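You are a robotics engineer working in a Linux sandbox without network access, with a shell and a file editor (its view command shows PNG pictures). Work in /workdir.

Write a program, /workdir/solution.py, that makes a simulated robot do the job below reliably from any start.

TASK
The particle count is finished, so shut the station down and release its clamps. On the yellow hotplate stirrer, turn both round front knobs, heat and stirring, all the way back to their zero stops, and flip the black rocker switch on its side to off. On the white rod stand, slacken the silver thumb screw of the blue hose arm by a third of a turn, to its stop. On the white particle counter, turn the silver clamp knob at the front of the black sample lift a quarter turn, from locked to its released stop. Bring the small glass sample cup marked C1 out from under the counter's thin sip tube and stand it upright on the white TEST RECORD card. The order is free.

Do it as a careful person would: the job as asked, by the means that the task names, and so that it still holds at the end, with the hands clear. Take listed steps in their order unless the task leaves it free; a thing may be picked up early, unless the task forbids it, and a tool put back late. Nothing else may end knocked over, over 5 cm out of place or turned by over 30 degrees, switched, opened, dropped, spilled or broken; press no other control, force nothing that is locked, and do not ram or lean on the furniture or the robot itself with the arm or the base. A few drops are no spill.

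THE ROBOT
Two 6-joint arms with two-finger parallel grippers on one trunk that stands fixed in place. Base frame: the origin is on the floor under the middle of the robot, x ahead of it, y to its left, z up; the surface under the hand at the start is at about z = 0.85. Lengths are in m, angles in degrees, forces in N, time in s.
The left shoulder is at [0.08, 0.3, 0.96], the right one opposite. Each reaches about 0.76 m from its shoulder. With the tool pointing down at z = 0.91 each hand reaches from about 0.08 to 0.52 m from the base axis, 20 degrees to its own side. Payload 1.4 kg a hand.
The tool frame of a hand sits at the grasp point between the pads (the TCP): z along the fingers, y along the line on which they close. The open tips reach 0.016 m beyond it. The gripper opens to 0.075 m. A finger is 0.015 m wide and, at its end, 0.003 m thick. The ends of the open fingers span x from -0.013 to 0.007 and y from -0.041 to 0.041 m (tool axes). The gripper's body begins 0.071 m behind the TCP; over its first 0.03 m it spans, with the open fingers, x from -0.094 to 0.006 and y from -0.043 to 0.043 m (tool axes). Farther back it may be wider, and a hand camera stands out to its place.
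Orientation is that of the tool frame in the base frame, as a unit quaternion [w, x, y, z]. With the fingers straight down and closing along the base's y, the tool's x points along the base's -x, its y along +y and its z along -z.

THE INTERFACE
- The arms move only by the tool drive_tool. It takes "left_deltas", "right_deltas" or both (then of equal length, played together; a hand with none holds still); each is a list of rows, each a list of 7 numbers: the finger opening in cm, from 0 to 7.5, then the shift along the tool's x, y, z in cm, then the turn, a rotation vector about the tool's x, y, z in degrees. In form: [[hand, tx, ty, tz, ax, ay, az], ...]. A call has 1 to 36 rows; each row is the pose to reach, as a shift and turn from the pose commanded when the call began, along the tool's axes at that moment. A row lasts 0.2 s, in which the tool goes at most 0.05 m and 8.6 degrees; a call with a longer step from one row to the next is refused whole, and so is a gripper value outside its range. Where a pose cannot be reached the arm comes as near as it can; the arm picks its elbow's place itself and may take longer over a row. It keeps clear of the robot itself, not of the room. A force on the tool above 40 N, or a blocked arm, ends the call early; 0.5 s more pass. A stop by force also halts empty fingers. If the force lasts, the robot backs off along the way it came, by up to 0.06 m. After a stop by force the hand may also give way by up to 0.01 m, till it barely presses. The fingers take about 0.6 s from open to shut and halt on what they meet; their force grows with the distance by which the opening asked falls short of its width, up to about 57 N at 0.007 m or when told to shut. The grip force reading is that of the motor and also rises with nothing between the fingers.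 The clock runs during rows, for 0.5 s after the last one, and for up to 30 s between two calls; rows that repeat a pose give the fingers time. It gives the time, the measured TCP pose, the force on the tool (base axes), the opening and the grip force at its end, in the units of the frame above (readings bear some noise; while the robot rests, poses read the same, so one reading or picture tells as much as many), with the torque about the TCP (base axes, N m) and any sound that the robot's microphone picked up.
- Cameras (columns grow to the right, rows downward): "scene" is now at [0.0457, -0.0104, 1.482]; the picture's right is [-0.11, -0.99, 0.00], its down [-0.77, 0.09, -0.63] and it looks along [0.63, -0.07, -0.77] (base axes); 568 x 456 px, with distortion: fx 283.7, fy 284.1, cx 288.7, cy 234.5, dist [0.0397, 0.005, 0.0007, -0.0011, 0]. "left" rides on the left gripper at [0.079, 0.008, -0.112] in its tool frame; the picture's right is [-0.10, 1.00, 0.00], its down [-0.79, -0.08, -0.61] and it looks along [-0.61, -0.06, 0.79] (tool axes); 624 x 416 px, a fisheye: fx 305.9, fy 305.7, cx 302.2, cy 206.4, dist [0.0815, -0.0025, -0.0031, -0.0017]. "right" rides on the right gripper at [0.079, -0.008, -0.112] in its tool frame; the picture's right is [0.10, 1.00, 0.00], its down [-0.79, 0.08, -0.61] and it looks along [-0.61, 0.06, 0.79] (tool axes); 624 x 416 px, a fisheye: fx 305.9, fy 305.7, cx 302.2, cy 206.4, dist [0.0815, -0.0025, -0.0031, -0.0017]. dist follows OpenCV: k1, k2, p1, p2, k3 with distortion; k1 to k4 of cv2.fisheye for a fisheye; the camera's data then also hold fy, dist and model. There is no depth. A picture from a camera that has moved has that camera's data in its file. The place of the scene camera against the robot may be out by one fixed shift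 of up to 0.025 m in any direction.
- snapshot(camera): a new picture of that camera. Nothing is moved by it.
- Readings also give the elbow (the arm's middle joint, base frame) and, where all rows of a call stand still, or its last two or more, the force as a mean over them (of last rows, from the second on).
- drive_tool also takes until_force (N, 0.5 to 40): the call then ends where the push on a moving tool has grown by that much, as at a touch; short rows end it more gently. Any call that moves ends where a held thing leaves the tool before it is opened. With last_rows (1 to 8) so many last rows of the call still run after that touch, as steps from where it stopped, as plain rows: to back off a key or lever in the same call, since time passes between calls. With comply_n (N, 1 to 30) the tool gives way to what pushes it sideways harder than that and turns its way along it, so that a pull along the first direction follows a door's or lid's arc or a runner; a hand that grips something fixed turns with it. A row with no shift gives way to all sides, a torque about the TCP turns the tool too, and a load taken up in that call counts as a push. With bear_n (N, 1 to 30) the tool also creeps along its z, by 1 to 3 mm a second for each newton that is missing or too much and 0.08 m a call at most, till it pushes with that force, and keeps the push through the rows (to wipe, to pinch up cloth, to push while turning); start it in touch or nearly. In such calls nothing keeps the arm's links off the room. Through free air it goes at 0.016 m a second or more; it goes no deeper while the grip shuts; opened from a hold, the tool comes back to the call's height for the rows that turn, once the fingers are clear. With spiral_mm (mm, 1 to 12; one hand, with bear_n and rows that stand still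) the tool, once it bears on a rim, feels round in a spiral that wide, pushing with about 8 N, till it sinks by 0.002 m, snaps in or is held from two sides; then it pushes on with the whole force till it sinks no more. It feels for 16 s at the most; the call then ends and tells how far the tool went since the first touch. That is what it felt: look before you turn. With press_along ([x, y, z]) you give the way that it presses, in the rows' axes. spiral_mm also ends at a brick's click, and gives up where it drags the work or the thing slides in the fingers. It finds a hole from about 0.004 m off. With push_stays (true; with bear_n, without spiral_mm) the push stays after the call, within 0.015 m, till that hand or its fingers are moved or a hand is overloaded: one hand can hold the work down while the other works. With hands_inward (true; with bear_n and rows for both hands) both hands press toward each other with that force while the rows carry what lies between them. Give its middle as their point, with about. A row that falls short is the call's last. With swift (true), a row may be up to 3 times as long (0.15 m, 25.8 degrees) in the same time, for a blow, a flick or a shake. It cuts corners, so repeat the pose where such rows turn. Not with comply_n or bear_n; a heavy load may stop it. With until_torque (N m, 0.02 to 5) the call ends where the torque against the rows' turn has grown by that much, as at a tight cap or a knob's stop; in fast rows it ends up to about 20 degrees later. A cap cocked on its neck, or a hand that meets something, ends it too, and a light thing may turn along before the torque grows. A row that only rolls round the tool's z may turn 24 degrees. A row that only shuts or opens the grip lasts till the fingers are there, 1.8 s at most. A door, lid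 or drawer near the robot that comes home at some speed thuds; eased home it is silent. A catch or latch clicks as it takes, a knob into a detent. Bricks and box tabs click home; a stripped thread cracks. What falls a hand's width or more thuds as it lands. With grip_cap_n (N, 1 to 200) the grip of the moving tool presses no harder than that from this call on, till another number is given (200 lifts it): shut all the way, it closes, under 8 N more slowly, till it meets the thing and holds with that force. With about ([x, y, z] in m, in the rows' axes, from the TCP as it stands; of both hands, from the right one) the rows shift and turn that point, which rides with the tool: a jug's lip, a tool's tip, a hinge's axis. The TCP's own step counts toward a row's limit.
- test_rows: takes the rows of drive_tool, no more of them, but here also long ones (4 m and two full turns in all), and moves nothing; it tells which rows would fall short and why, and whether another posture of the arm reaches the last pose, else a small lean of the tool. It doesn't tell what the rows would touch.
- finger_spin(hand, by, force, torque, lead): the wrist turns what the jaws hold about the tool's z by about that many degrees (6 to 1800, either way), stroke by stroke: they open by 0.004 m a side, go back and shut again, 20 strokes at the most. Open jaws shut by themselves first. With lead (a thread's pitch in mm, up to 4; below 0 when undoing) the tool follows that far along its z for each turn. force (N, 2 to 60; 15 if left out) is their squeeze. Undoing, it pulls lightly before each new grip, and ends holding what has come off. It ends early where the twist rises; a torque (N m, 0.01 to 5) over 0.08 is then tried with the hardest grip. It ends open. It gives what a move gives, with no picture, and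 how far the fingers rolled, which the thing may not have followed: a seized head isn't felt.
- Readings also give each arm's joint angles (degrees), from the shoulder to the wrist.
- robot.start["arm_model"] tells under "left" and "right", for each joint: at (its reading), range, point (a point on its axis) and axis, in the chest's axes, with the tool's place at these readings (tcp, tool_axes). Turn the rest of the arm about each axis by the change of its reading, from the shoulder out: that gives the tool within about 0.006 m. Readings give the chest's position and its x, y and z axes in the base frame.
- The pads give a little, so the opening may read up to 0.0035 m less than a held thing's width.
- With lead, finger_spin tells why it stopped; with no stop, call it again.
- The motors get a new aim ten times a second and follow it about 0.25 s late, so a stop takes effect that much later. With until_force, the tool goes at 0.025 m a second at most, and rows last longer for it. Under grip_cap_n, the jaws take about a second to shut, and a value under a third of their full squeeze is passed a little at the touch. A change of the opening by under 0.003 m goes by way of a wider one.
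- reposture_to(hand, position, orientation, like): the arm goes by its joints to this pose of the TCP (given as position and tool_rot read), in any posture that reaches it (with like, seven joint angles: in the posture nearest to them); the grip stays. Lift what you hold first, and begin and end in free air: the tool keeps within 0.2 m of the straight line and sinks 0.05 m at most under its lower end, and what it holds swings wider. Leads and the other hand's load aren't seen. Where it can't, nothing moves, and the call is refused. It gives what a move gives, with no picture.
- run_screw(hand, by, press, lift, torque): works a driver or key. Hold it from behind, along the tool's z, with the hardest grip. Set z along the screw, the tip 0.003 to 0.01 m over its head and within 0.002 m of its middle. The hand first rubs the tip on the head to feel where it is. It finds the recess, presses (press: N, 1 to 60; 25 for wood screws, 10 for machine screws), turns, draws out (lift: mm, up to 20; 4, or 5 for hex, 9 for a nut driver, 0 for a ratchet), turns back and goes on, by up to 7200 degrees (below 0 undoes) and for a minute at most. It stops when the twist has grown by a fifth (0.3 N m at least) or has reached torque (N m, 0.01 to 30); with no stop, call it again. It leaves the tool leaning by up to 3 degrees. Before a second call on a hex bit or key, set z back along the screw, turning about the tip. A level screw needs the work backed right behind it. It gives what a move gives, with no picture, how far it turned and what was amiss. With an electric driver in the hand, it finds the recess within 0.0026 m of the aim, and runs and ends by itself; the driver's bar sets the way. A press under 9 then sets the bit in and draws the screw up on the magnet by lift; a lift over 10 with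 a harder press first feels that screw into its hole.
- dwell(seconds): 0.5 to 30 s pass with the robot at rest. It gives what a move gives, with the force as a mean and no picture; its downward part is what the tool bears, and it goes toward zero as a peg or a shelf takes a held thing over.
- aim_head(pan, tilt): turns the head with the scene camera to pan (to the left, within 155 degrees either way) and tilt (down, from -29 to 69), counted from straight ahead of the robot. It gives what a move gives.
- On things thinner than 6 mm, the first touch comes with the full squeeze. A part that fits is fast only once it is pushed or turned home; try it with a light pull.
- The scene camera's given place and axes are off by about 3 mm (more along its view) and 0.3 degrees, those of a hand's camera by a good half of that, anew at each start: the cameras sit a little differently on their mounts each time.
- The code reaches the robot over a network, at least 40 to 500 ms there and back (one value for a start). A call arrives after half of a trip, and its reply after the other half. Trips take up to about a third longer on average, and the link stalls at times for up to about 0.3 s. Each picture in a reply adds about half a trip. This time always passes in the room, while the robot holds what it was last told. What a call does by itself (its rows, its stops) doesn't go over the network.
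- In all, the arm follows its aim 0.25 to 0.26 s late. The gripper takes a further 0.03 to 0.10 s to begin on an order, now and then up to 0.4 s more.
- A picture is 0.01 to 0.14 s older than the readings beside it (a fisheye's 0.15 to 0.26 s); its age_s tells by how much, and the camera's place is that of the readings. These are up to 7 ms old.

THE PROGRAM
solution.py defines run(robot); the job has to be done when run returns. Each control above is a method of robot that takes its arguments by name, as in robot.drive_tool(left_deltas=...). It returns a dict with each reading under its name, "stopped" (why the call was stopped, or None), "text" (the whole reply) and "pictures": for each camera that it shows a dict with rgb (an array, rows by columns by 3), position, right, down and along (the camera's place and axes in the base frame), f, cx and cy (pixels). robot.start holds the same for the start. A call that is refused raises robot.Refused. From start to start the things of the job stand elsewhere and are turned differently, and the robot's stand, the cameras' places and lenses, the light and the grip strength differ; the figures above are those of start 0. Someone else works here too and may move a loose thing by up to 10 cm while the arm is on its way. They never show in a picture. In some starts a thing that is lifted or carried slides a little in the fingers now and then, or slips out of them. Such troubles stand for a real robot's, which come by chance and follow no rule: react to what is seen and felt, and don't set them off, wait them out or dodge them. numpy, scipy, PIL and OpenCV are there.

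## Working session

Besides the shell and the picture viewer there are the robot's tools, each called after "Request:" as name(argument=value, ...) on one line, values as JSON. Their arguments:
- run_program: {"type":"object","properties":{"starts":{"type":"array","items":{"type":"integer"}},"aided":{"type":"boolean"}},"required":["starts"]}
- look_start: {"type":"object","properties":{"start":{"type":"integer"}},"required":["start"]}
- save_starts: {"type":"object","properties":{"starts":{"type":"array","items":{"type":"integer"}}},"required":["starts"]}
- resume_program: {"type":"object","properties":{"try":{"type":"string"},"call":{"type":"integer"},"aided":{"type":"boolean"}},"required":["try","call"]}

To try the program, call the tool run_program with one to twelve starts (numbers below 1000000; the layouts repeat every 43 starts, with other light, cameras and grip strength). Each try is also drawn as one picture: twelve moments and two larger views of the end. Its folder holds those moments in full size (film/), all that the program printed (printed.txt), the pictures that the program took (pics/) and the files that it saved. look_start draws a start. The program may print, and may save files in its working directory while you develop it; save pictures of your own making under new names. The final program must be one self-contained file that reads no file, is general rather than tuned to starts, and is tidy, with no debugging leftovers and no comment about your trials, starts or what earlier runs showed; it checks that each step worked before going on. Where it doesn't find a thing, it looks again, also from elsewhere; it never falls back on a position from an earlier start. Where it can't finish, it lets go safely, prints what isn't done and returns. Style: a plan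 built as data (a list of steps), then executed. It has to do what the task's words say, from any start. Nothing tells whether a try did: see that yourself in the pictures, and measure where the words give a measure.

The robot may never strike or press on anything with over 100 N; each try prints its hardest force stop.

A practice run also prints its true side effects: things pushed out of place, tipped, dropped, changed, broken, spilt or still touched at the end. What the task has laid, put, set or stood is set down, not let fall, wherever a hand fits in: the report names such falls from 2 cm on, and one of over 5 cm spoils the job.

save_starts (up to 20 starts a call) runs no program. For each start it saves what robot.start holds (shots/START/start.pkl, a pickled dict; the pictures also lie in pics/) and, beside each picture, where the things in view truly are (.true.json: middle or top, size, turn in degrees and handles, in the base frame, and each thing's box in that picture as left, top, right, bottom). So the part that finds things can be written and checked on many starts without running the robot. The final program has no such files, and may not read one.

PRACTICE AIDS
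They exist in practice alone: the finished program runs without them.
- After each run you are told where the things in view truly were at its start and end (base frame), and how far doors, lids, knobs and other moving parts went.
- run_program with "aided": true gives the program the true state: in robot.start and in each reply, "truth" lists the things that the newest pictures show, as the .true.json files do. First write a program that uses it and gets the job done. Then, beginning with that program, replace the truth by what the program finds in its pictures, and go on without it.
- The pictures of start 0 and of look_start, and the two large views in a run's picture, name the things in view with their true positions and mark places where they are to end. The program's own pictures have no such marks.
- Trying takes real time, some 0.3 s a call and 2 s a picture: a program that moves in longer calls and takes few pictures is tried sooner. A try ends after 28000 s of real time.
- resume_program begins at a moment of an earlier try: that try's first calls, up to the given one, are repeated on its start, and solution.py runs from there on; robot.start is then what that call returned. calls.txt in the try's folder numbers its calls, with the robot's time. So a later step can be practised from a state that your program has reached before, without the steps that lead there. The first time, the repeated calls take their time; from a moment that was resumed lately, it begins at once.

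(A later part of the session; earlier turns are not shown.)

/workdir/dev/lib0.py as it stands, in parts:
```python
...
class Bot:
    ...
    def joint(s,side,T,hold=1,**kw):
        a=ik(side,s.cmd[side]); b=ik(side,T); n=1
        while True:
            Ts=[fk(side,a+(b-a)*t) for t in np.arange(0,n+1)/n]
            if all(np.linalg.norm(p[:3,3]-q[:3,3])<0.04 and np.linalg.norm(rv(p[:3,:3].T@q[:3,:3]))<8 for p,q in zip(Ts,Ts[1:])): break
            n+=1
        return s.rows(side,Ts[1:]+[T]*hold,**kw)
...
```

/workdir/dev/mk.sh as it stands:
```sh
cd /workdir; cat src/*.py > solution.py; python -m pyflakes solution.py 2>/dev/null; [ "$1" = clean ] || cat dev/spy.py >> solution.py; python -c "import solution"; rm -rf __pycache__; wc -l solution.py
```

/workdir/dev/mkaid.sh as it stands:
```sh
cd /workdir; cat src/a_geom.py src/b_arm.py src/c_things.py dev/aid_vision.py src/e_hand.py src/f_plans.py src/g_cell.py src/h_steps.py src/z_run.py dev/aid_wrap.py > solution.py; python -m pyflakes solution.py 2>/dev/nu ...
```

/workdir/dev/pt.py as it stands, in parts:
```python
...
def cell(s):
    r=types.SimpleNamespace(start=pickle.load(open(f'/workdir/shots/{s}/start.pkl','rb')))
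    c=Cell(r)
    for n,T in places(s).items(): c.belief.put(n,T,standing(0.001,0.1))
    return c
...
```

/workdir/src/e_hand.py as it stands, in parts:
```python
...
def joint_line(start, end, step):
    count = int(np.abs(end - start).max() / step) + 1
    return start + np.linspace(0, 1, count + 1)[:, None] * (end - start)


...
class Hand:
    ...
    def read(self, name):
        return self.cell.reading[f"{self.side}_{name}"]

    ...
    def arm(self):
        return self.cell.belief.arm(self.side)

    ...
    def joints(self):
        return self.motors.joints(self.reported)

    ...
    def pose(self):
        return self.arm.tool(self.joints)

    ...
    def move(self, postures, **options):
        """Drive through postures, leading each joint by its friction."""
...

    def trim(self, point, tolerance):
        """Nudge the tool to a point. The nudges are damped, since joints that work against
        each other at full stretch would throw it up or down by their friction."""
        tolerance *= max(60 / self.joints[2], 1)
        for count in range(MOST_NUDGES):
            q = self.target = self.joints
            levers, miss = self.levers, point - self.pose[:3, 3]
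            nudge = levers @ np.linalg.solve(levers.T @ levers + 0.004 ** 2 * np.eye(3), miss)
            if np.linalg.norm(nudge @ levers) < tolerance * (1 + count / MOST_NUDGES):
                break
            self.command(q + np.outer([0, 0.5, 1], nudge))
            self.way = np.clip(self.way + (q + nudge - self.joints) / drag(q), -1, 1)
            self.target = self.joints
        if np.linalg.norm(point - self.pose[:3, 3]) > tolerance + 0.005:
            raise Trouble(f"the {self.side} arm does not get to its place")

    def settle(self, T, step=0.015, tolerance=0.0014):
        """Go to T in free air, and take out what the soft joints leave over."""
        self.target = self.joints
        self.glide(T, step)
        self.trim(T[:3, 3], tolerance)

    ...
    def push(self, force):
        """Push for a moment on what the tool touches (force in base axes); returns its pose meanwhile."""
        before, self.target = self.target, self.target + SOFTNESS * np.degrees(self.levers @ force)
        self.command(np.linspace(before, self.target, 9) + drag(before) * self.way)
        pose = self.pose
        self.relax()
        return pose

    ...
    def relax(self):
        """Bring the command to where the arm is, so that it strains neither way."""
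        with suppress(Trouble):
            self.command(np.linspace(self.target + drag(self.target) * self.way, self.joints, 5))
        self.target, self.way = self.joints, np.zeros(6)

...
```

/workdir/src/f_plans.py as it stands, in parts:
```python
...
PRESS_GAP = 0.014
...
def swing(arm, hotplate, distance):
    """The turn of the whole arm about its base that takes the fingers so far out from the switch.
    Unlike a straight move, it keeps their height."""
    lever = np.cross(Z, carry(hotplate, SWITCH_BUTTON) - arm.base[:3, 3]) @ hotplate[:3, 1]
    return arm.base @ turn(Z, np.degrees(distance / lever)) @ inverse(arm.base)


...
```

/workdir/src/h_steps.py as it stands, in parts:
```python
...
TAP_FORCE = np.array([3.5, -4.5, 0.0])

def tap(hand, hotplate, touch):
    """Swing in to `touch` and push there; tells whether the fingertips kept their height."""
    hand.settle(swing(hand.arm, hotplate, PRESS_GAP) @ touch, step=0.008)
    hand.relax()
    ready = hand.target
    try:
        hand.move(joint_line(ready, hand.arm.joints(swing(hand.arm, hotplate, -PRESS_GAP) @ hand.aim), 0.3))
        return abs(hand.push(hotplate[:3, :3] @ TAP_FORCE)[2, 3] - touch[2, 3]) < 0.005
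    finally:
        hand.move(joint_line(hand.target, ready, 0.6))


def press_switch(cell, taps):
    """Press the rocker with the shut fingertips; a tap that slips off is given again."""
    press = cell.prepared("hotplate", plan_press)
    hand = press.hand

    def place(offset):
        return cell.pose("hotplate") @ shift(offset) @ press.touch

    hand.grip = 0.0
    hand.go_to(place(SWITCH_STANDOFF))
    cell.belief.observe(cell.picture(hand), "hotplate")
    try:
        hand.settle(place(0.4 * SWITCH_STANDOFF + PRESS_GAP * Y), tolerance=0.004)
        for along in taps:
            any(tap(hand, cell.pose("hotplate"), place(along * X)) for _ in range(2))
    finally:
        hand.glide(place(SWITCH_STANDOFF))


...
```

```bash
cd /workdir && python - <<'E'
import re
p='src/h_steps.py'; s=open(p).read()
old=s[s.index('def tap(hand'):s.index('def press_switch')]
new='''def tap(hand, hotplate, touch):
    """Swing in to `touch`, push there and swing out; tells whether the fingertips kept their height."""
    hand.settle(swing(hand.arm, hotplate, PRESS_GAP) @ touch, step=0.008)
    hand.relax()
    outside = hand.target[0]
    try:
        hand.swing_to(hand.arm.joints(swing(hand.arm, hotplate, -PRESS_GAP) @ hand.aim)[0], step=0.3)
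        return abs(hand.push(hotplate[:3, :3] @ TAP_FORCE)[2, 3] - touch[2, 3]) < 0.005
    finally:
        hand.swing_to(outside, step=0.6)


'''
s=s.replace(old,new)
s=s.replace('''        for along in taps:
            any(tap(hand, cell.pose("hotplate"), place(along * X)) for _ in range(2))
''','''        for along in taps:
            if not tap(hand, cell.pose("hotplate"), place(along * X)):
                tap(hand, cell.pose("hotplate"), place(along * X))
''')
open(p,'w').write(s)
p='src/e_hand.py'; s=open(p).read()
s=s.replace('''    def trim(self, point''','''    def swing_to(self, angle, step):
        """Turn the whole arm about its base, to this angle of its first joint."""
        self.move(joint_line(self.target, np.r_[angle, self.target[1:]], step))

    def trim(self, point''')
open(p,'w').write(s)
E
sh dev/mk.sh; python -c "
print([ (l, [l+43*k for k in range(7,10)]) for l in (17,0,2,4,11,1,8,34,5,10)])"
```

```text
1914 solution.py
[(17, [318, 361, 404]), (0, [301, 344, 387]), (2, [303, 346, 389]), (4, [305, 348, 391]), (11, [312, 355, 398]), (1, [302, 345, 388]), (8, [309, 352, 395]), (34, [335, 378, 421]), (5, [306, 349, 392]), (10, [311, 354, 397])]
```

Request:
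run_program(starts=[275,301,305,312,302,309,335,311], aided=true)

```text
start 275: the program ran to its end; ended at 437 s after 245 calls; force stops 0; side effects: none; picture: runs/030_start275/film.png
truly, at the start (base frame, m): heat knob middle [0.548, 0.141, 0.901], turned to 120.0 degrees (shut 0.0, open 270.0); stirring knob middle [0.551, 0.057, 0.901], turned to 135.0 degrees (shut 0.0, open 270.0); arm thumb screw middle [0.655, -0.058, 1.152], turned to 0.0 degrees (shut 0.0, open 120.0); lift clamp knob middle [0.543, -0.444, 0.902], turned to 0.0 degrees (shut 0.0, open 90.0); sample cup middle [0.589, -0.341, 0.892], turned -48.0 degrees; test record card middle [0.409, -0.07, 0.851], turned 45.0 degrees; sample lift middle [0.584, -0.402, 0.884], slid to -0.0 (shut 0.0, open 0.035); control key middle [0.513, -0.592, 0.873], slid to -0.0 (shut 0.0, open 0.003); shift key middle [0.533, -0.599, 0.874], slid to -0.0 (shut 0.0, open 0.003); caps lock key middle [0.551, -0.591, 0.876], slid to -0.0 (shut 0.0, open 0.003); function key middle [0.516, -0.613, 0.873], slid to -0.0 (shut 0.0, open 0.003); tab key middle [0.57, -0.587, 0.878], slid to -0.0 (shut 0.0, open 0.003); grave key middle [0.588, -0.58, 0.88], slid to -0.0 (shut 0.0, open 0.003); escape key middle [0.605, -0.577, 0.882], slid to -0.0 (shut 0.0, open 0.003); system key middle [0.518, -0.632, 0.873], slid to -0.0 (shut 0.0, open 0.003); letter a key middle [0.554, -0.617, 0.876], slid to -0.0 (shut 0.0, open 0.003)
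truly, at the end (base frame, m): heat knob middle [0.548, 0.141, 0.901], turned to 0.0 degrees (shut 0.0, open 270.0); stirring knob middle [0.551, 0.057, 0.901], turned to 0.1 degrees (shut 0.0, open 270.0); arm thumb screw middle [0.656, -0.057, 1.083], turned to 120.0 degrees (shut 0.0, open 120.0); lift clamp knob middle [0.543, -0.444, 0.902], turned to 90.0 degrees (shut 0.0, open 90.0); sample cup middle [0.408, -0.069, 0.87], turned -48.0 degrees; test record card middle [0.409, -0.069, 0.851], turned 45.0 degrees; sample lift middle [0.584, -0.402, 0.884], slid to -0.0 (shut 0.0, open 0.035); control key middle [0.513, -0.592, 0.873], slid to -0.0 (shut 0.0, open 0.003); function key middle [0.516, -0.613, 0.873], slid to -0.0 (shut 0.0, open 0.003); shift key middle [0.533, -0.599, 0.874], slid to -0.0 (shut 0.0, open 0.003); caps lock key middle [0.551, -0.591, 0.876], slid to -0.0 (shut 0.0, open 0.003); system key middle [0.518, -0.632, 0.873], slid to -0.0 (shut 0.0, open 0.003); letter z key middle [0.537, -0.629, 0.874], slid to -0.0 (shut 0.0, open 0.003); tab key middle [0.57, -0.587, 0.878], slid to -0.0 (shut 0.0, open 0.003); alt key middle [0.521, -0.65, 0.873], slid to -0.0 (shut 0.0, open 0.003); letter a key middle [0.554, -0.617, 0.876], slid to -0.0 (shut 0.0, open 0.003)
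truly, parts that move: heat knob turns from 0 (shut) to 270 (open) degrees: 120 at the start, -0 to 120 on the way, 0 at the end; stirring knob turns from 0 (shut) to 270 (open) degrees: 135 at the start, -0 to 135 on the way, 0.1 at the end; arm thumb screw turns from 0 (shut) to 120 (open) degrees: 0 at the start, 0 to 120 on the way, 120 at the end; lift clamp knob turns from 0 (shut) to 90 (open) degrees: 0 at the start, 0 to 90 on the way, 90 at the end; sample lift slides from 0 (shut) to 35 (open) mm: -0 at the start, -0 to -0 on the way, -0 at the end; control key slides from 0 (shut) to 3 (open) mm: -0 at the start, -0 to -0 on the way, -0 at the end; shift key slides from 0 (shut) to 3 (open) mm: -0 at the start, -0 to -0 on the way, -0 at the end; caps lock key slides from 0 (shut) to 3 (open) mm: -0 at the start, -0 to -0 on the way, -0 at the end

start 301: the program ran to its end; ended at 383 s after 203 calls; force stops 0; side effects: none; picture: runs/030_start301/film.png
truly, at the start (base frame, m): heat knob middle [0.548, 0.191, 0.901], turned to 120.0 degrees (shut 0.0, open 270.0); stirring knob middle [0.551, 0.107, 0.901], turned to 135.0 degrees (shut 0.0, open 270.0); arm thumb screw middle [0.655, -0.008, 1.152], turned to 0.0 degrees (shut 0.0, open 120.0); sample cup middle [0.573, -0.287, 0.892], turned -170.0 degrees; test record card middle [0.43, -0.197, 0.851], turned 148.0 degrees; sample lift middle [0.584, -0.352, 0.884], slid to -0.0 (shut 0.0, open 0.035); control key middle [0.513, -0.542, 0.873], slid to -0.0 (shut 0.0, open 0.003); shift key middle [0.533, -0.549, 0.874], slid to -0.0 (shut 0.0, open 0.003); caps lock key middle [0.551, -0.541, 0.876], slid to -0.0 (shut 0.0, open 0.003); function key middle [0.516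, -0.563, 0.873], slid to -0.0 (shut 0.0, open 0.003); tab key middle [0.57, -0.537, 0.878], slid to -0.0 (shut 0.0, open 0.003); grave key middle [0.588, -0.53, 0.88], slid to -0.0 (shut 0.0, open 0.003); system key middle [0.518, -0.582, 0.873], slid to -0.0 (shut 0.0, open 0.003); escape key middle [0.605, -0.527, 0.882], slid to -0.0 (shut 0.0, open 0.003); letter a key middle [0.554, -0.567, 0.876], slid to -0.0 (shut 0.0, open 0.003); letter z key middle [0.537, -0.579, 0.874], slid to -0.0 (shut 0.0, open 0.003)
truly, at the end (base frame, m): heat knob middle [0.548, 0.191, 0.901], turned to 0.0 degrees (shut 0.0, open 270.0); stirring knob middle [0.551, 0.107, 0.901], turned to 0.0 degrees (shut 0.0, open 270.0); arm thumb screw middle [0.654, -0.009, 1.088], turned to 120.0 degrees (shut 0.0, open 120.0); lift clamp knob middle [0.543, -0.394, 0.902], turned to 90.0 degrees (shut 0.0, open 90.0); sample cup middle [0.426, -0.194, 0.87], turned -170.0 degrees; test record card middle [0.433, -0.196, 0.851], turned 148.0 degrees; control key middle [0.513, -0.542, 0.873], slid to -0.0 (shut 0.0, open 0.003); function key middle [0.516, -0.563, 0.873], slid to -0.0 (shut 0.0, open 0.003); shift key middle [0.533, -0.549, 0.874], slid to -0.0 (shut 0.0, open 0.003); system key middle [0.518, -0.582, 0.873], slid to -0.0 (shut 0.0, open 0.003); sample lift middle [0.584, -0.352, 0.884], slid to -0.0 (shut 0.0, open 0.035); caps lock key middle [0.551, -0.541, 0.876], slid to -0.0 (shut 0.0, open 0.003); alt key middle [0.521, -0.6, 0.873], slid to -0.0 (shut 0.0, open 0.003); letter z key middle [0.537, -0.579, 0.874], slid to -0.0 (shut 0.0, open 0.003); tab key middle [0.57, -0.537, 0.878], slid to -0.0 (shut 0.0, open 0.003); letter a key middle [0.554, -0.567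, 0.876], slid to -0.0 (shut 0.0, open 0.003)
truly, parts that move: heat knob turns from 0 (shut) to 270 (open) degrees: 120 at the start, -0 to 120 on the way, 0 at the end; stirring knob turns from 0 (shut) to 270 (open) degrees: 135 at the start, -0 to 135 on the way, 0 at the end; arm thumb screw turns from 0 (shut) to 120 (open) degrees: 0 at the start, 0 to 120 on the way, 120 at the end; sample lift slides from 0 (shut) to 35 (open) mm: -0 at the start, -0 to -0 on the way, -0 at the end; control key slides from 0 (shut) to 3 (open) mm: -0 at the start, -0 to -0 on the way, -0 at the end; shift key slides from 0 (shut) to 3 (open) mm: -0 at the start, -0 to -0 on the way, -0 at the end; caps lock key slides from 0 (shut) to 3 (open) mm: -0 at the start, -0 to -0 on the way, -0 at the end; function key slides from 0 (shut) to 3 (open) mm: -0 at the start, -0 to -0 on the way, -0 at the end

start 305: the program ran to its end; ended at 428 s after 212 calls; force stops 0; side effects: none; picture: runs/030_start305/film.png
truly, at the start (base frame, m): heat knob middle [0.498, 0.291, 0.901], turned to 120.0 degrees (shut 0.0, open 270.0); stirring knob middle [0.501, 0.207, 0.901], turned to 135.0 degrees (shut 0.0, open 270.0); stirrer power switch middle [0.625, 0.361, 0.902], turned to 13.0 degrees (shut -13.0, open 13.0); arm thumb screw middle [0.605, 0.092, 1.152], turned to 0.0 degrees (shut 0.0, open 120.0); lift clamp knob middle [0.493, -0.294, 0.902], turned to 0.0 degrees (shut 0.0, open 90.0); sample cup middle [0.53, -0.217, 0.892], turned 38.0 degrees; test record card middle [0.41, 0.053, 0.851], turned 73.0 degrees; function key middle [0.466, -0.463, 0.873], slid to -0.0 (shut 0.0, open 0.003); sample lift middle [0.534, -0.252, 0.884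], slid to -0.0 (shut 0.0, open 0.035); system key middle [0.468, -0.482, 0.873], slid to -0.0 (shut 0.0, open 0.003); letter z key middle [0.487, -0.479, 0.874], slid to -0.0 (shut 0.0, open 0.003); letter a key middle [0.504, -0.467, 0.876], slid to -0.0 (shut 0.0, open 0.003); alt key middle [0.471, -0.5, 0.873], slid to -0.0 (shut 0.0, open 0.003); letter q key middle [0.523, -0.46, 0.878], slid to -0.0 (shut 0.0, open 0.003); letter x key middle [0.489, -0.498, 0.874], slid to -0.0 (shut 0.0, open 0.003); letter s key middle [0.507, -0.486, 0.876], slid to -0.0 (shut 0.0, open 0.003)
truly, at the end (base frame, m): heat knob middle [0.498, 0.291, 0.901], turned to 0.0 degrees (shut 0.0, open 270.0); stirring knob middle [0.501, 0.207, 0.901], turned to 0.0 degrees (shut 0.0, open 270.0); arm thumb screw middle [0.605, 0.092, 1.084], turned to 120.0 degrees (shut 0.0, open 120.0); lift clamp knob middle [0.493, -0.294, 0.902], turned to 90.0 degrees (shut 0.0, open 90.0); sample cup middle [0.41, 0.054, 0.87], turned 58.0 degrees; test record card middle [0.411, 0.054, 0.851], turned 74.0 degrees; control key middle [0.463, -0.442, 0.873], slid to -0.0 (shut 0.0, open 0.003); function key middle [0.466, -0.463, 0.873], slid to -0.0 (shut 0.0, open 0.003); system key middle [0.468, -0.482, 0.873], slid to -0.0 (shut 0.0, open 0.003); shift key middle [0.483, -0.449, 0.874], slid to -0.0 (shut 0.0, open 0.003); alt key middle [0.471, -0.5, 0.873], slid to -0.0 (shut 0.0, open 0.003); letter z key middle [0.487, -0.479, 0.874], slid to -0.0 (shut 0.0, open 0.003); caps lock key middle [0.501, -0.441, 0.876], slid to -0.0 (shut 0.0, open 0.003); letter x key middle [0.489, -0.498, 0.874], slid to -0.0 (shut 0.0, open 0.003); letter a key middle [0.504, -0.467, 0.876],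 slid to -0.0 (shut 0.0, open 0.003); tab key middle [0.52, -0.437, 0.878], slid to -0.0 (shut 0.0, open 0.003)
truly, parts that move: heat knob turns from 0 (shut) to 270 (open) degrees: 120 at the start, -0 to 120 on the way, 0 at the end; stirring knob turns from 0 (shut) to 270 (open) degrees: 135 at the start, -0 to 135 on the way, 0 at the end; stirrer power switch turns from -13 (shut) to 13 (open) degrees: 13 at the start, -13 to 13 on the way, -13 at the end; arm thumb screw turns from 0 (shut) to 120 (open) degrees: 0 at the start, 0 to 120 on the way, 120 at the end; lift clamp knob turns from 0 (shut) to 90 (open) degrees: 0 at the start, 0 to 90 on the way, 90 at the end; function key slides from 0 (shut) to 3 (open) mm: -0 at the start, -0 to -0 on the way, -0 at the end; sample lift slides from 0 (shut) to 35 (open) mm: -0 at the start, -0 to -0 on the way, -0 at the end; system key slides from 0 (shut) to 3 (open) mm: -0 at the start, -0 to -0 on the way, -0 at the end

start 312: the program ran to its end; ended at 364 s after 196 calls; force stops 0; side effects: none; picture: runs/030_start312/film.png
truly, at the start (base frame, m): heat knob middle [0.498, 0.191, 0.901], turned to 120.0 degrees (shut 0.0, open 270.0); stirring knob middle [0.501, 0.107, 0.901], turned to 135.0 degrees (shut 0.0, open 270.0); arm thumb screw middle [0.605, -0.008, 1.152], turned to 0.0 degrees (shut 0.0, open 120.0); sample cup middle [0.548, -0.271, 0.892], turned -5.0 degrees; test record card middle [0.377, -0.108, 0.851], turned 100.0 degrees; sample lift middle [0.534, -0.352, 0.884], slid to -0.0 (shut 0.0, open 0.035); control key middle [0.463, -0.542, 0.873], slid to -0.0 (shut 0.0, open 0.003); shift key middle [0.483, -0.549, 0.874], slid to -0.0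 (shut 0.0, open 0.003); function key middle [0.466, -0.563, 0.873], slid to -0.0 (shut 0.0, open 0.003); hotplate stirrer middle [0.649, 0.156, 0.9], turned -87.0 degrees; caps lock key middle [0.501, -0.541, 0.876], slid to -0.0 (shut 0.0, open 0.003); tab key middle [0.52, -0.537, 0.878], slid to -0.0 (shut 0.0, open 0.003); system key middle [0.468, -0.582, 0.873], slid to -0.0 (shut 0.0, open 0.003); grave key middle [0.538, -0.53, 0.88], slid to -0.0 (shut 0.0, open 0.003); letter z key middle [0.487, -0.579, 0.874], slid to -0.0 (shut 0.0, open 0.003); letter a key middle [0.504, -0.567, 0.876], slid to -0.0 (shut 0.0, open 0.003)
truly, at the end (base frame, m): heat knob middle [0.498, 0.191, 0.901], turned to 0.0 degrees (shut 0.0, open 270.0); stirring knob middle [0.501, 0.107, 0.901], turned to 0.0 degrees (shut 0.0, open 270.0); stirrer power switch middle [0.626, 0.261, 0.902], turned to -13.0 degrees (shut -13.0, open 13.0); arm thumb screw middle [0.604, -0.007, 1.085], turned to 120.0 degrees (shut 0.0, open 120.0); lift clamp knob middle [0.493, -0.394, 0.902], turned to 90.0 degrees (shut 0.0, open 90.0); sample cup middle [0.376, -0.107, 0.87], turned -5.0 degrees; test record card middle [0.378, -0.108, 0.851], turned 100.0 degrees; control key middle [0.463, -0.542, 0.873], slid to -0.0 (shut 0.0, open 0.003); sample lift middle [0.534, -0.352, 0.884], slid to -0.0 (shut 0.0, open 0.035); function key middle [0.466, -0.563, 0.873], slid to -0.0 (shut 0.0, open 0.003); shift key middle [0.483, -0.549, 0.874], slid to -0.0 (shut 0.0, open 0.003); caps lock key middle [0.501, -0.541, 0.876], slid to -0.0 (shut 0.0, open 0.003); system key middle [0.468, -0.582, 0.873], slid to -0.0 (shut 0.0, open 0.003); letter z key middle [0.487, -0.579, 0.874],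 slid to -0.0 (shut 0.0, open 0.003); tab key middle [0.52, -0.537, 0.878], slid to -0.0 (shut 0.0, open 0.003); alt key middle [0.471, -0.6, 0.873], slid to -0.0 (shut 0.0, open 0.003)
truly, parts that move: heat knob turns from 0 (shut) to 270 (open) degrees: 120 at the start, -0 to 120 on the way, 0 at the end; stirring knob turns from 0 (shut) to 270 (open) degrees: 135 at the start, -0 to 135 on the way, 0 at the end; arm thumb screw turns from 0 (shut) to 120 (open) degrees: 0 at the start, 0 to 120 on the way, 120 at the end; sample lift slides from 0 (shut) to 35 (open) mm: -0 at the start, -0 to -0 on the way, -0 at the end; control key slides from 0 (shut) to 3 (open) mm: -0 at the start, -0 to -0 on the way, -0 at the end; shift key slides from 0 (shut) to 3 (open) mm: -0 at the start, -0 to -0 on the way, -0 at the end; function key slides from 0 (shut) to 3 (open) mm: -0 at the start, -0 to -0 on the way, -0 at the end; caps lock key slides from 0 (shut) to 3 (open) mm: -0 at the start, -0 to -0 on the way, -0 at the end

start 302: the program ran to its end; ended at 385 s after 197 calls; force stops 0; side effects: none; picture: runs/030_start302/film.png
truly, at the start (base frame, m): heat knob middle [0.558, -0.499, 0.901], turned to 120.0 degrees (shut 0.0, open 270.0); stirring knob middle [0.501, -0.561, 0.901], turned to 135.0 degrees (shut 0.0, open 270.0); stirrer power switch middle [0.697, -0.54, 0.902], turned to 13.0 degrees (shut -13.0, open 13.0); arm thumb screw middle [0.493, -0.717, 1.152], turned to 0.0 degrees (shut 0.0, open 120.0); lift clamp knob middle [0.141, -0.91, 0.902], turned to 0.0 degrees (shut 0.0, open 90.0); sample cup middle [0.209, -0.864, 0.892], turned -146.0 degrees; test record card middle [0.216, -0.66, 0.851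], turned -62.0 degrees; sample lift middle [0.199, -0.909, 0.884], slid to -0.0 (shut 0.0, open 0.035); tube stand middle [0.535, -0.815, 1.21], turned -135.0 degrees; shift key middle [0.024, -1.012, 0.874], slid to -0.0 (shut 0.0, open 0.003); caps lock key middle [0.042, -1.02, 0.876], slid to -0.0 (shut 0.0, open 0.003); tote lid middle [0.332, -0.863, 0.539], turned -135.0 degrees
truly, at the end (base frame, m): heat knob middle [0.558, -0.499, 0.901], turned to 0.0 degrees (shut 0.0, open 270.0); stirring knob middle [0.501, -0.561, 0.901], turned to 0.0 degrees (shut 0.0, open 270.0); stirrer power switch middle [0.698, -0.541, 0.902], turned to -10.6 degrees (shut -13.0, open 13.0); arm thumb screw middle [0.493, -0.716, 1.084], turned to 120.0 degrees (shut 0.0, open 120.0); lift clamp knob middle [0.141, -0.91, 0.902], turned to 89.9 degrees (shut 0.0, open 90.0); sample cup middle [0.216, -0.66, 0.87], turned -146.0 degrees; test record card middle [0.216, -0.661, 0.851], turned -62.0 degrees; blue hose arm middle [0.538, -0.714, 1.097], turned to -0.0 degrees (shut 0.0, open 110.0)
truly, parts that move: heat knob turns from 0 (shut) to 270 (open) degrees: 120 at the start, -0 to 120 on the way, 0 at the end; stirring knob turns from 0 (shut) to 270 (open) degrees: 135 at the start, -0 to 135 on the way, 0 at the end; stirrer power switch turns from -13 (shut) to 13 (open) degrees: 13 at the start, -11.2 to 13 on the way, -10.6 at the end; arm thumb screw turns from 0 (shut) to 120 (open) degrees: 0 at the start, 0 to 120 on the way, 120 at the end; lift clamp knob turns from 0 (shut) to 90 (open) degrees: 0 at the start, 0 to 90 on the way, 89.9 at the end; sample lift slides from 0 (shut) to 35 (open) mm: -0 at the start, -0 to -0 on the way, -0 at the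 end; shift key slides from 0 (shut) to 3 (open) mm: -0 at the start, -0 to -0 on the way, -0 at the end; caps lock key slides from 0 (shut) to 3 (open) mm: -0 at the start, -0 to -0 on the way, -0 at the end

start 309: the program ran to its end; ended at 384 s after 229 calls; force stops 0; side effects: none; picture: runs/030_start309/film.png
truly, at the start (base frame, m): heat knob middle [0.548, -0.159, 0.901], turned to 120.0 degrees (shut 0.0, open 270.0); stirring knob middle [0.551, -0.243, 0.901], turned to 135.0 degrees (shut 0.0, open 270.0); stirrer power switch middle [0.675, -0.089, 0.902], turned to 13.0 degrees (shut -13.0, open 13.0); arm thumb screw middle [0.655, -0.358, 1.152], turned to 0.0 degrees (shut 0.0, open 120.0); sample cup middle [0.59, -0.62, 0.892], turned 81.0 degrees; test record card middle [0.392, -0.496, 0.851], turned -87.0 degrees; hotplate stirrer middle [0.699, -0.194, 0.9], turned -87.0 degrees; tube stand middle [0.755, -0.398, 1.21], turned -90.0 degrees; big beaker middle [0.726, -0.184, 1.03], turned -38.0 degrees; blue hose arm middle [0.686, -0.325, 1.165], turned to 0.0 degrees (shut 0.0, open 110.0); sample lift middle [0.584, -0.702, 0.884], slid to -0.0 (shut 0.0, open 0.035)
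truly, at the end (base frame, m): heat knob middle [0.548, -0.159, 0.901], turned to 0.0 degrees (shut 0.0, open 270.0); stirring knob middle [0.551, -0.243, 0.901], turned to 0.0 degrees (shut 0.0, open 270.0); stirrer power switch middle [0.676, -0.089, 0.902], turned to -13.0 degrees (shut -13.0, open 13.0); arm thumb screw middle [0.655, -0.358, 1.084], turned to 120.0 degrees (shut 0.0, open 120.0); lift clamp knob middle [0.543, -0.744, 0.902], turned to 90.0 degrees (shut 0.0, open 90.0); sample cup middle [0.39, -0.495, 0.87], turned 81.0 degrees; test record card middle [0.393, -0.497, 0.851], turned -88.0 degrees; blue hose arm middle [0.686, -0.325, 1.097], turned to -0.0 degrees (shut 0.0, open 110.0)
truly, parts that move: heat knob turns from 0 (shut) to 270 (open) degrees: 120 at the start, -0 to 120.3 on the way, 0 at the end; stirring knob turns from 0 (shut) to 270 (open) degrees: 135 at the start, -0 to 135 on the way, 0 at the end; stirrer power switch turns from -13 (shut) to 13 (open) degrees: 13 at the start, -13 to 13 on the way, -13 at the end; arm thumb screw turns from 0 (shut) to 120 (open) degrees: 0 at the start, 0 to 120 on the way, 120 at the end; blue hose arm turns from 0 (shut) to 110 (open) degrees: 0 at the start, 0 to 3.4 on the way, -0 at the end; sample lift slides from 0 (shut) to 35 (open) mm: -0 at the start, -0 to -0 on the way, -0 at the end; lift clamp knob turns from 0 (shut) to 90 (open) degrees: 0 at the start, 0 to 90 on the way, 90 at the end; boss sleeve slides from -250 (shut) to 300 (open) mm: -0 at the start, -68.2 to -0 on the way, -68.2 at the end

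start 335: the program ran to its end; ended at 450 s after 244 calls; force stops 0; side effects: none; picture: runs/030_start335/film.png
truly, at the start (base frame, m): heat knob middle [0.648, 0.041, 0.901], turned to 120.0 degrees (shut 0.0, open 270.0); stirring knob middle [0.651, -0.043, 0.901], turned to 135.0 degrees (shut 0.0, open 270.0); stirrer power switch middle [0.775, 0.111, 0.902], turned to 13.0 degrees (shut -13.0, open 13.0); arm thumb screw middle [0.755, -0.158, 1.152], turned to 0.0 degrees (shut 0.0, open 120.0); lift clamp knob middle [0.643, -0.544, 0.902], turned to 0.0 degrees (shut 0.0, open 90.0); sample cup middle [0.677, -0.475, 0.892], turned 110.0 degrees; test record card middle [0.558, -0.2, 0.851], turned -175.0 degrees; sample lift middle [0.684, -0.502, 0.884], slid to -0.0 (shut 0.0, open 0.035); control key middle [0.613, -0.692, 0.873], slid to -0.0 (shut 0.0, open 0.003)
truly, at the end (base frame, m): heat knob middle [0.648, 0.041, 0.901], turned to 0.2 degrees (shut 0.0, open 270.0); stirring knob middle [0.651, -0.043, 0.901], turned to 0.0 degrees (shut 0.0, open 270.0); stirrer power switch middle [0.776, 0.111, 0.902], turned to -13.0 degrees (shut -13.0, open 13.0); arm thumb screw middle [0.756, -0.158, 1.083], turned to 120.0 degrees (shut 0.0, open 120.0); lift clamp knob middle [0.643, -0.544, 0.902], turned to 90.0 degrees (shut 0.0, open 90.0); sample cup middle [0.559, -0.203, 0.87], turned 113.0 degrees; test record card middle [0.56, -0.199, 0.851], turned -175.0 degrees
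truly, parts that move: heat knob turns from 0 (shut) to 270 (open) degrees: 120 at the start, -0 to 120 on the way, 0.2 at the end; stirring knob turns from 0 (shut) to 270 (open) degrees: 135 at the start, -0 to 135 on the way, 0 at the end; stirrer power switch turns from -13 (shut) to 13 (open) degrees: 13 at the start, -13 to 13 on the way, -13 at the end; arm thumb screw turns from 0 (shut) to 120 (open) degrees: 0 at the start, 0 to 120 on the way, 120 at the end; lift clamp knob turns from 0 (shut) to 90 (open) degrees: 0 at the start, 0 to 90 on the way, 90 at the end; sample lift slides from 0 (shut) to 35 (open) mm: -0 at the start, -0 to -0 on the way, -0 at the end; control key slides from 0 (shut) to 3 (open) mm: -0 at the start, -0 to -0 on the way, -0 at the end; blue hose arm turns from 0 (shut) to 110 (open) degrees: 0 at the start, 0 to 1.1 on the way, -0 at the end

start 311: the program ran to its end; ended at 521 s after 247 calls; force stops 0; side effects: none; picture: runs/030_start311/film.png
truly, at the start (base frame, m): heat knob middle [0.648, 0.191, 0.901], turned to 120.0 degrees (shut 0.0, open 270.0); stirring knob middle [0.651, 0.107, 0.901], turned to 135.0 degrees (shut 0.0, open 270.0); arm thumb screw middle [0.755, -0.008, 1.152], turned to 0.0 degrees (shut 0.0, open 120.0); lift clamp knob middle [0.643, -0.394, 0.902], turned to 0.0 degrees (shut 0.0, open 90.0); sample cup middle [0.667, -0.278, 0.892], turned 152.0 degrees; test record card middle [0.533, 0.028, 0.851], turned -44.0 degrees; sample lift middle [0.684, -0.352, 0.884], slid to -0.0 (shut 0.0, open 0.035); control key middle [0.613, -0.542, 0.873], slid to -0.0 (shut 0.0, open 0.003); function key middle [0.616, -0.563, 0.873], slid to -0.0 (shut 0.0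, open 0.003); shift key middle [0.633, -0.549, 0.874], slid to -0.0 (shut 0.0, open 0.003); caps lock key middle [0.651, -0.541, 0.876], slid to -0.0 (shut 0.0, open 0.003); system key middle [0.618, -0.582, 0.873], slid to -0.0 (shut 0.0, open 0.003); tab key middle [0.67, -0.537, 0.878], slid to -0.0 (shut 0.0, open 0.003); letter z key middle [0.637, -0.579, 0.874], slid to -0.0 (shut 0.0, open 0.003); grave key middle [0.688, -0.53, 0.88], slid to -0.0 (shut 0.0, open 0.003); letter a key middle [0.654, -0.567, 0.876], slid to -0.0 (shut 0.0, open 0.003)
truly, at the end (base frame, m): heat knob middle [0.648, 0.191, 0.901], turned to 0.0 degrees (shut 0.0, open 270.0); stirring knob middle [0.651, 0.107, 0.901], turned to 0.0 degrees (shut 0.0, open 270.0); stirrer power switch middle [0.776, 0.261, 0.902], turned to -13.0 degrees (shut -13.0, open 13.0); arm thumb screw middle [0.758, -0.008, 1.083], turned to 120.0 degrees (shut 0.0, open 120.0); lift clamp knob middle [0.643, -0.394, 0.902], turned to 90.0 degrees (shut 0.0, open 90.0); sample cup middle [0.534, 0.03, 0.87], turned 152.0 degrees; test record card middle [0.536, 0.03, 0.851], turned -44.0 degrees; control key middle [0.613, -0.542, 0.873], slid to -0.0 (shut 0.0, open 0.003); function key middle [0.616, -0.563, 0.873], slid to -0.0 (shut 0.0, open 0.003); shift key middle [0.633, -0.549, 0.874], slid to -0.0 (shut 0.0, open 0.003); system key middle [0.618, -0.582, 0.873], slid to -0.0 (shut 0.0, open 0.003)
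truly, parts that move: heat knob turns from 0 (shut) to 270 (open) degrees: 120 at the start, -0 to 120.2 on the way, 0 at the end; stirring knob turns from 0 (shut) to 270 (open) degrees: 135 at the start, -0 to 135.2 on the way, 0 at the end; arm thumb screw turns from 0 (shut) to 120 (open) degrees: 0 at the start, 0 to 120 on the way, 120 at the end; lift clamp knob turns from 0 (shut) to 90 (open) degrees: 0 at the start, 0 to 90 on the way, 90 at the end; sample lift slides from 0 (shut) to 35 (open) mm: -0 at the start, -0 to -0 on the way, -0 at the end; control key slides from 0 (shut) to 3 (open) mm: -0 at the start, -0 to -0 on the way, -0 at the end; function key slides from 0 (shut) to 3 (open) mm: -0 at the start, -0 to -0 on the way, -0 at the end; shift key slides from 0 (shut) to 3 (open) mm: -0 at the start, -0 to -0 on the way, -0 at the end
```

```bash
cd /workdir && python dev/sm.py runs/030_* | cut -c1-700
```

```text
== runs/030_start275 switch [(12, 13.0), (56, -13.0)]
   9:ptr 120.6; 22: heat 133.2 T; 25:ptr -0.3; 28:ptr 134.8; 44: stirring 147.5 T; 47:ptr 2.4; 58:tap T(-13.0); 64:tap T(-13.0); 71:tap F(-13.0); 84:tap T(-13.0); 90:tap T(-13.0); 94:lit F; 132: thumb screw 133.4 T; [141 card BAD 0.06] 141:on F [ -67. -320.9 23. ]; 141:haul r detour; 166:on F [ -93.9 -299.1 22.5]; 166:haul r card; 203:on T [0.4 0.6 1.6]; 217: clamp 85.4 F; 220:star 85.9; 233: clamp 23.7 F; 236:star 90.4; 242:on T [0.5 2.3 0.7];
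   worst settle lags [(4.5, 32), (3.4, 36), (3.3, 154)] trims [7, 4, 2, 2]
== runs/030_start301 switch [(12, 13.0), (54, 12.3), (55, -13.0)]
   9:ptr 121.0; 23: heat 133.9 T; 26:ptr -0.1; 29:ptr 133.3; 43: stirring 146.7 T; 46:ptr 1.4; 57:tap T(-13.0); 63:tap T(-13.0); 70:tap T(-13.0); 76:tap T(-13.0); 80:lit F; 120: thumb screw 133.5 T; [129 card BAD 0.06] 129:on F [-169.5 2.9 24.2]; 129:haul r card; 162:on T [5.8 2.1 1.6]; 175: clamp 85.3 F; 178:star 85.7; 191: clamp 24.5 F; 194:star 90.1; 200:on T [7. 2.1 1. ];
   worst settle lags [(3.8, 140), (3.3, 37), (2.4, 50)] trims [1, 1, 1, 1]
== runs/030_start302 switch [(1, 13.0), (65, 12.0), (66, 2.1), (67, -2.3), (76, -11.0)]
   9:ptr 122.4; 22: heat 134.8 T; 25:ptr -1.2; 28:ptr 134.3; 42: stirring 147.4 T; 45:ptr 1.6; [48 hotplate BAD 0.01] 62:tap T(12.4); 68:tap T(-2.3); 78:tap T(-10.8); 84:tap T(-10.6); 88:lit F; 128: thumb screw 132.9 T; [137 card BAD 0.09] 137:on F [180. -98.7 24.9]; 137:haul r card; 172:on T [ 0.5 -0.7 0.4]; 185: clamp 104.4 F; 188:star 90.0; 194:on T [0.9 1.2 1. ];
   worst settle lags [(8.1, 50), (3.4, 69), (2.6, 148)] trims [7, 4, 1, 1]
== runs/030_start305 switch [(1, 13.0), (53, 10.9), (54, -13.0)]
   9:ptr 121.0; 24: heat 134.1 T; 27:ptr -1.0; 30:ptr 134.2; 43: stirring 147.7 T; 46:ptr 1.2; 56:tap T(-13.0); 62:tap T(-13.0); 68:tap T(-13.0); 74:tap T(-13.0); 78:lit F; 117: thumb screw 131.8 T; [127 card BAD 0.10] 127:on F [-225.1 -194.4 23.1]; 127:haul r card; 168:on T [-1.1 0.8 2.3]; 183: clamp 84.9 F; 186:star 86.2; 199: clamp 23.5 T; 202:star 89.9; 209:on T [-2.1 0.8 2.1];
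   worst settle lags [(3.7, 144), (3.2, 141), (3.0, 17)] trims [3, 2, 2, 1]
== runs/030_start309 switch [(1, 13.0), (58, -1.9), (64, -10.5), (76, -13.0)]
   9:ptr 121.9; 24: heat 134.7 T; 27:ptr 0.0; 30:ptr 134.2; 43: stirring 147.5 T; 46:ptr 1.6; 60:tap T(-2.3); 66:tap F(-11.1); 78:tap F(-13.0); 89:tap T(-13.0); 95:tap T(-13.0); 100:lit F; 139: thumb screw 132.8 T; [148 card BAD 0.14] 148:on F [132.2 193.5 24.2]; 148:haul r card; 184:on T [-0.1 -1.9 1. ]; 198: clamp 69.3 F; 201:star 68.4; 217: clamp 36.0 F; 220:star 90.0; 226:on T [-2.4 -0.7 0.5];
   worst settle lags [(6.9, 205), (6.8, 79), (6.2, 152)] trims [6, 5, 2, 2]
== runs/030_start311 switch [(12, 13.0), (55, -13.0)]
   9:ptr 119.5; 22: heat 132.8 T; 25:ptr -0.4; 28:ptr 134.7; 43: stirring 148.0 T; 46:ptr 1.4; [49 hotplate BAD 0.27] 57:tap T(-13.0); 65:tap T(-13.0); 71:tap T(-13.0); 77:tap T(-13.0); 81:lit F; 99: thumb screw 34.1 F; [109 stand BAD 0.24] 143: thumb screw 58.8 F; 159: thumb screw 40.3 T; [169 card BAD 0.07] 169:on F [ 307.2 -125.7 23. ]; 169:haul r card; 204:on T [-0.5 -1.2 1.9]; 217: clamp 84.9 F; 220:star 85.0; 235: clamp 23.5 T; 238:star 90.5; 244:on T [-2.8 -0.9 1.4];
   worst settle lags [(7.3, 32), (6.4, 114), (5.1, 58)] trims [2, 2, 1, 1]
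== runs/030_start312 switch [(12, 13.0), (52, -13.0)]
   9:ptr 121.6; 22: heat 134.6 T; 25:ptr -1.4; 28:ptr 134.9; 41: stirring 148.3 T; 44:ptr 0.9; 54:tap T(-13.0); 60:tap T(-13.0); 66:tap T(-13.0); 72:tap T(-13.0); 76:lit F; 111: thumb screw 131.3 T; [121 card BAD 0.06] 121:on F [-191.2 -143.3 24. ]; 121:haul r card; 153:on T [ 1. -1.3 2.1]; 167: clamp 85.2 F; 170:star 87.3; 184: clamp 24.3 F; 187:star 90.2; 193:on T [ 2.7 -0.4 0.7];
   worst settle lags [(2.5, 13), (2.4, 177), (2.4, 32)] trims [1, 1]
== runs/030_start335 switch [(1, 13.0), (90, -4.1), (91, -5.1), (96, -13.0)]
   9:ptr 121.7; 26: heat 114.1 F; 29:ptr 6.3; 42: heat 23.3 T; 45:ptr 0.9; 48:ptr 133.6; 62: stirring 124.9 F; 65:ptr 11.3; 78: stirring 24.9 T; 81:ptr 1.2; [85 hotplate BAD 0.05] 92:tap T(-5.1); 98:tap T(-13.0); 104:tap T(-13.0); 112:tap T(-13.0); 116:lit F; 157: thumb screw 133.5 T; [166 card BAD 0.11] 166:on F [-97.2 280.7 23.4]; 166:haul r card; 202:on T [0.7 3.9 0.7]; 215: clamp 85.4 F; 218:star 87.1; 232: clamp 23.8 F; 235:star 90.1; 241:on T [1.7 1.8 0.4];
   worst settle lags [(5.1, 105), (3.6, 124), (3.5, 179)] trims [2, 2, 1, 1]
```

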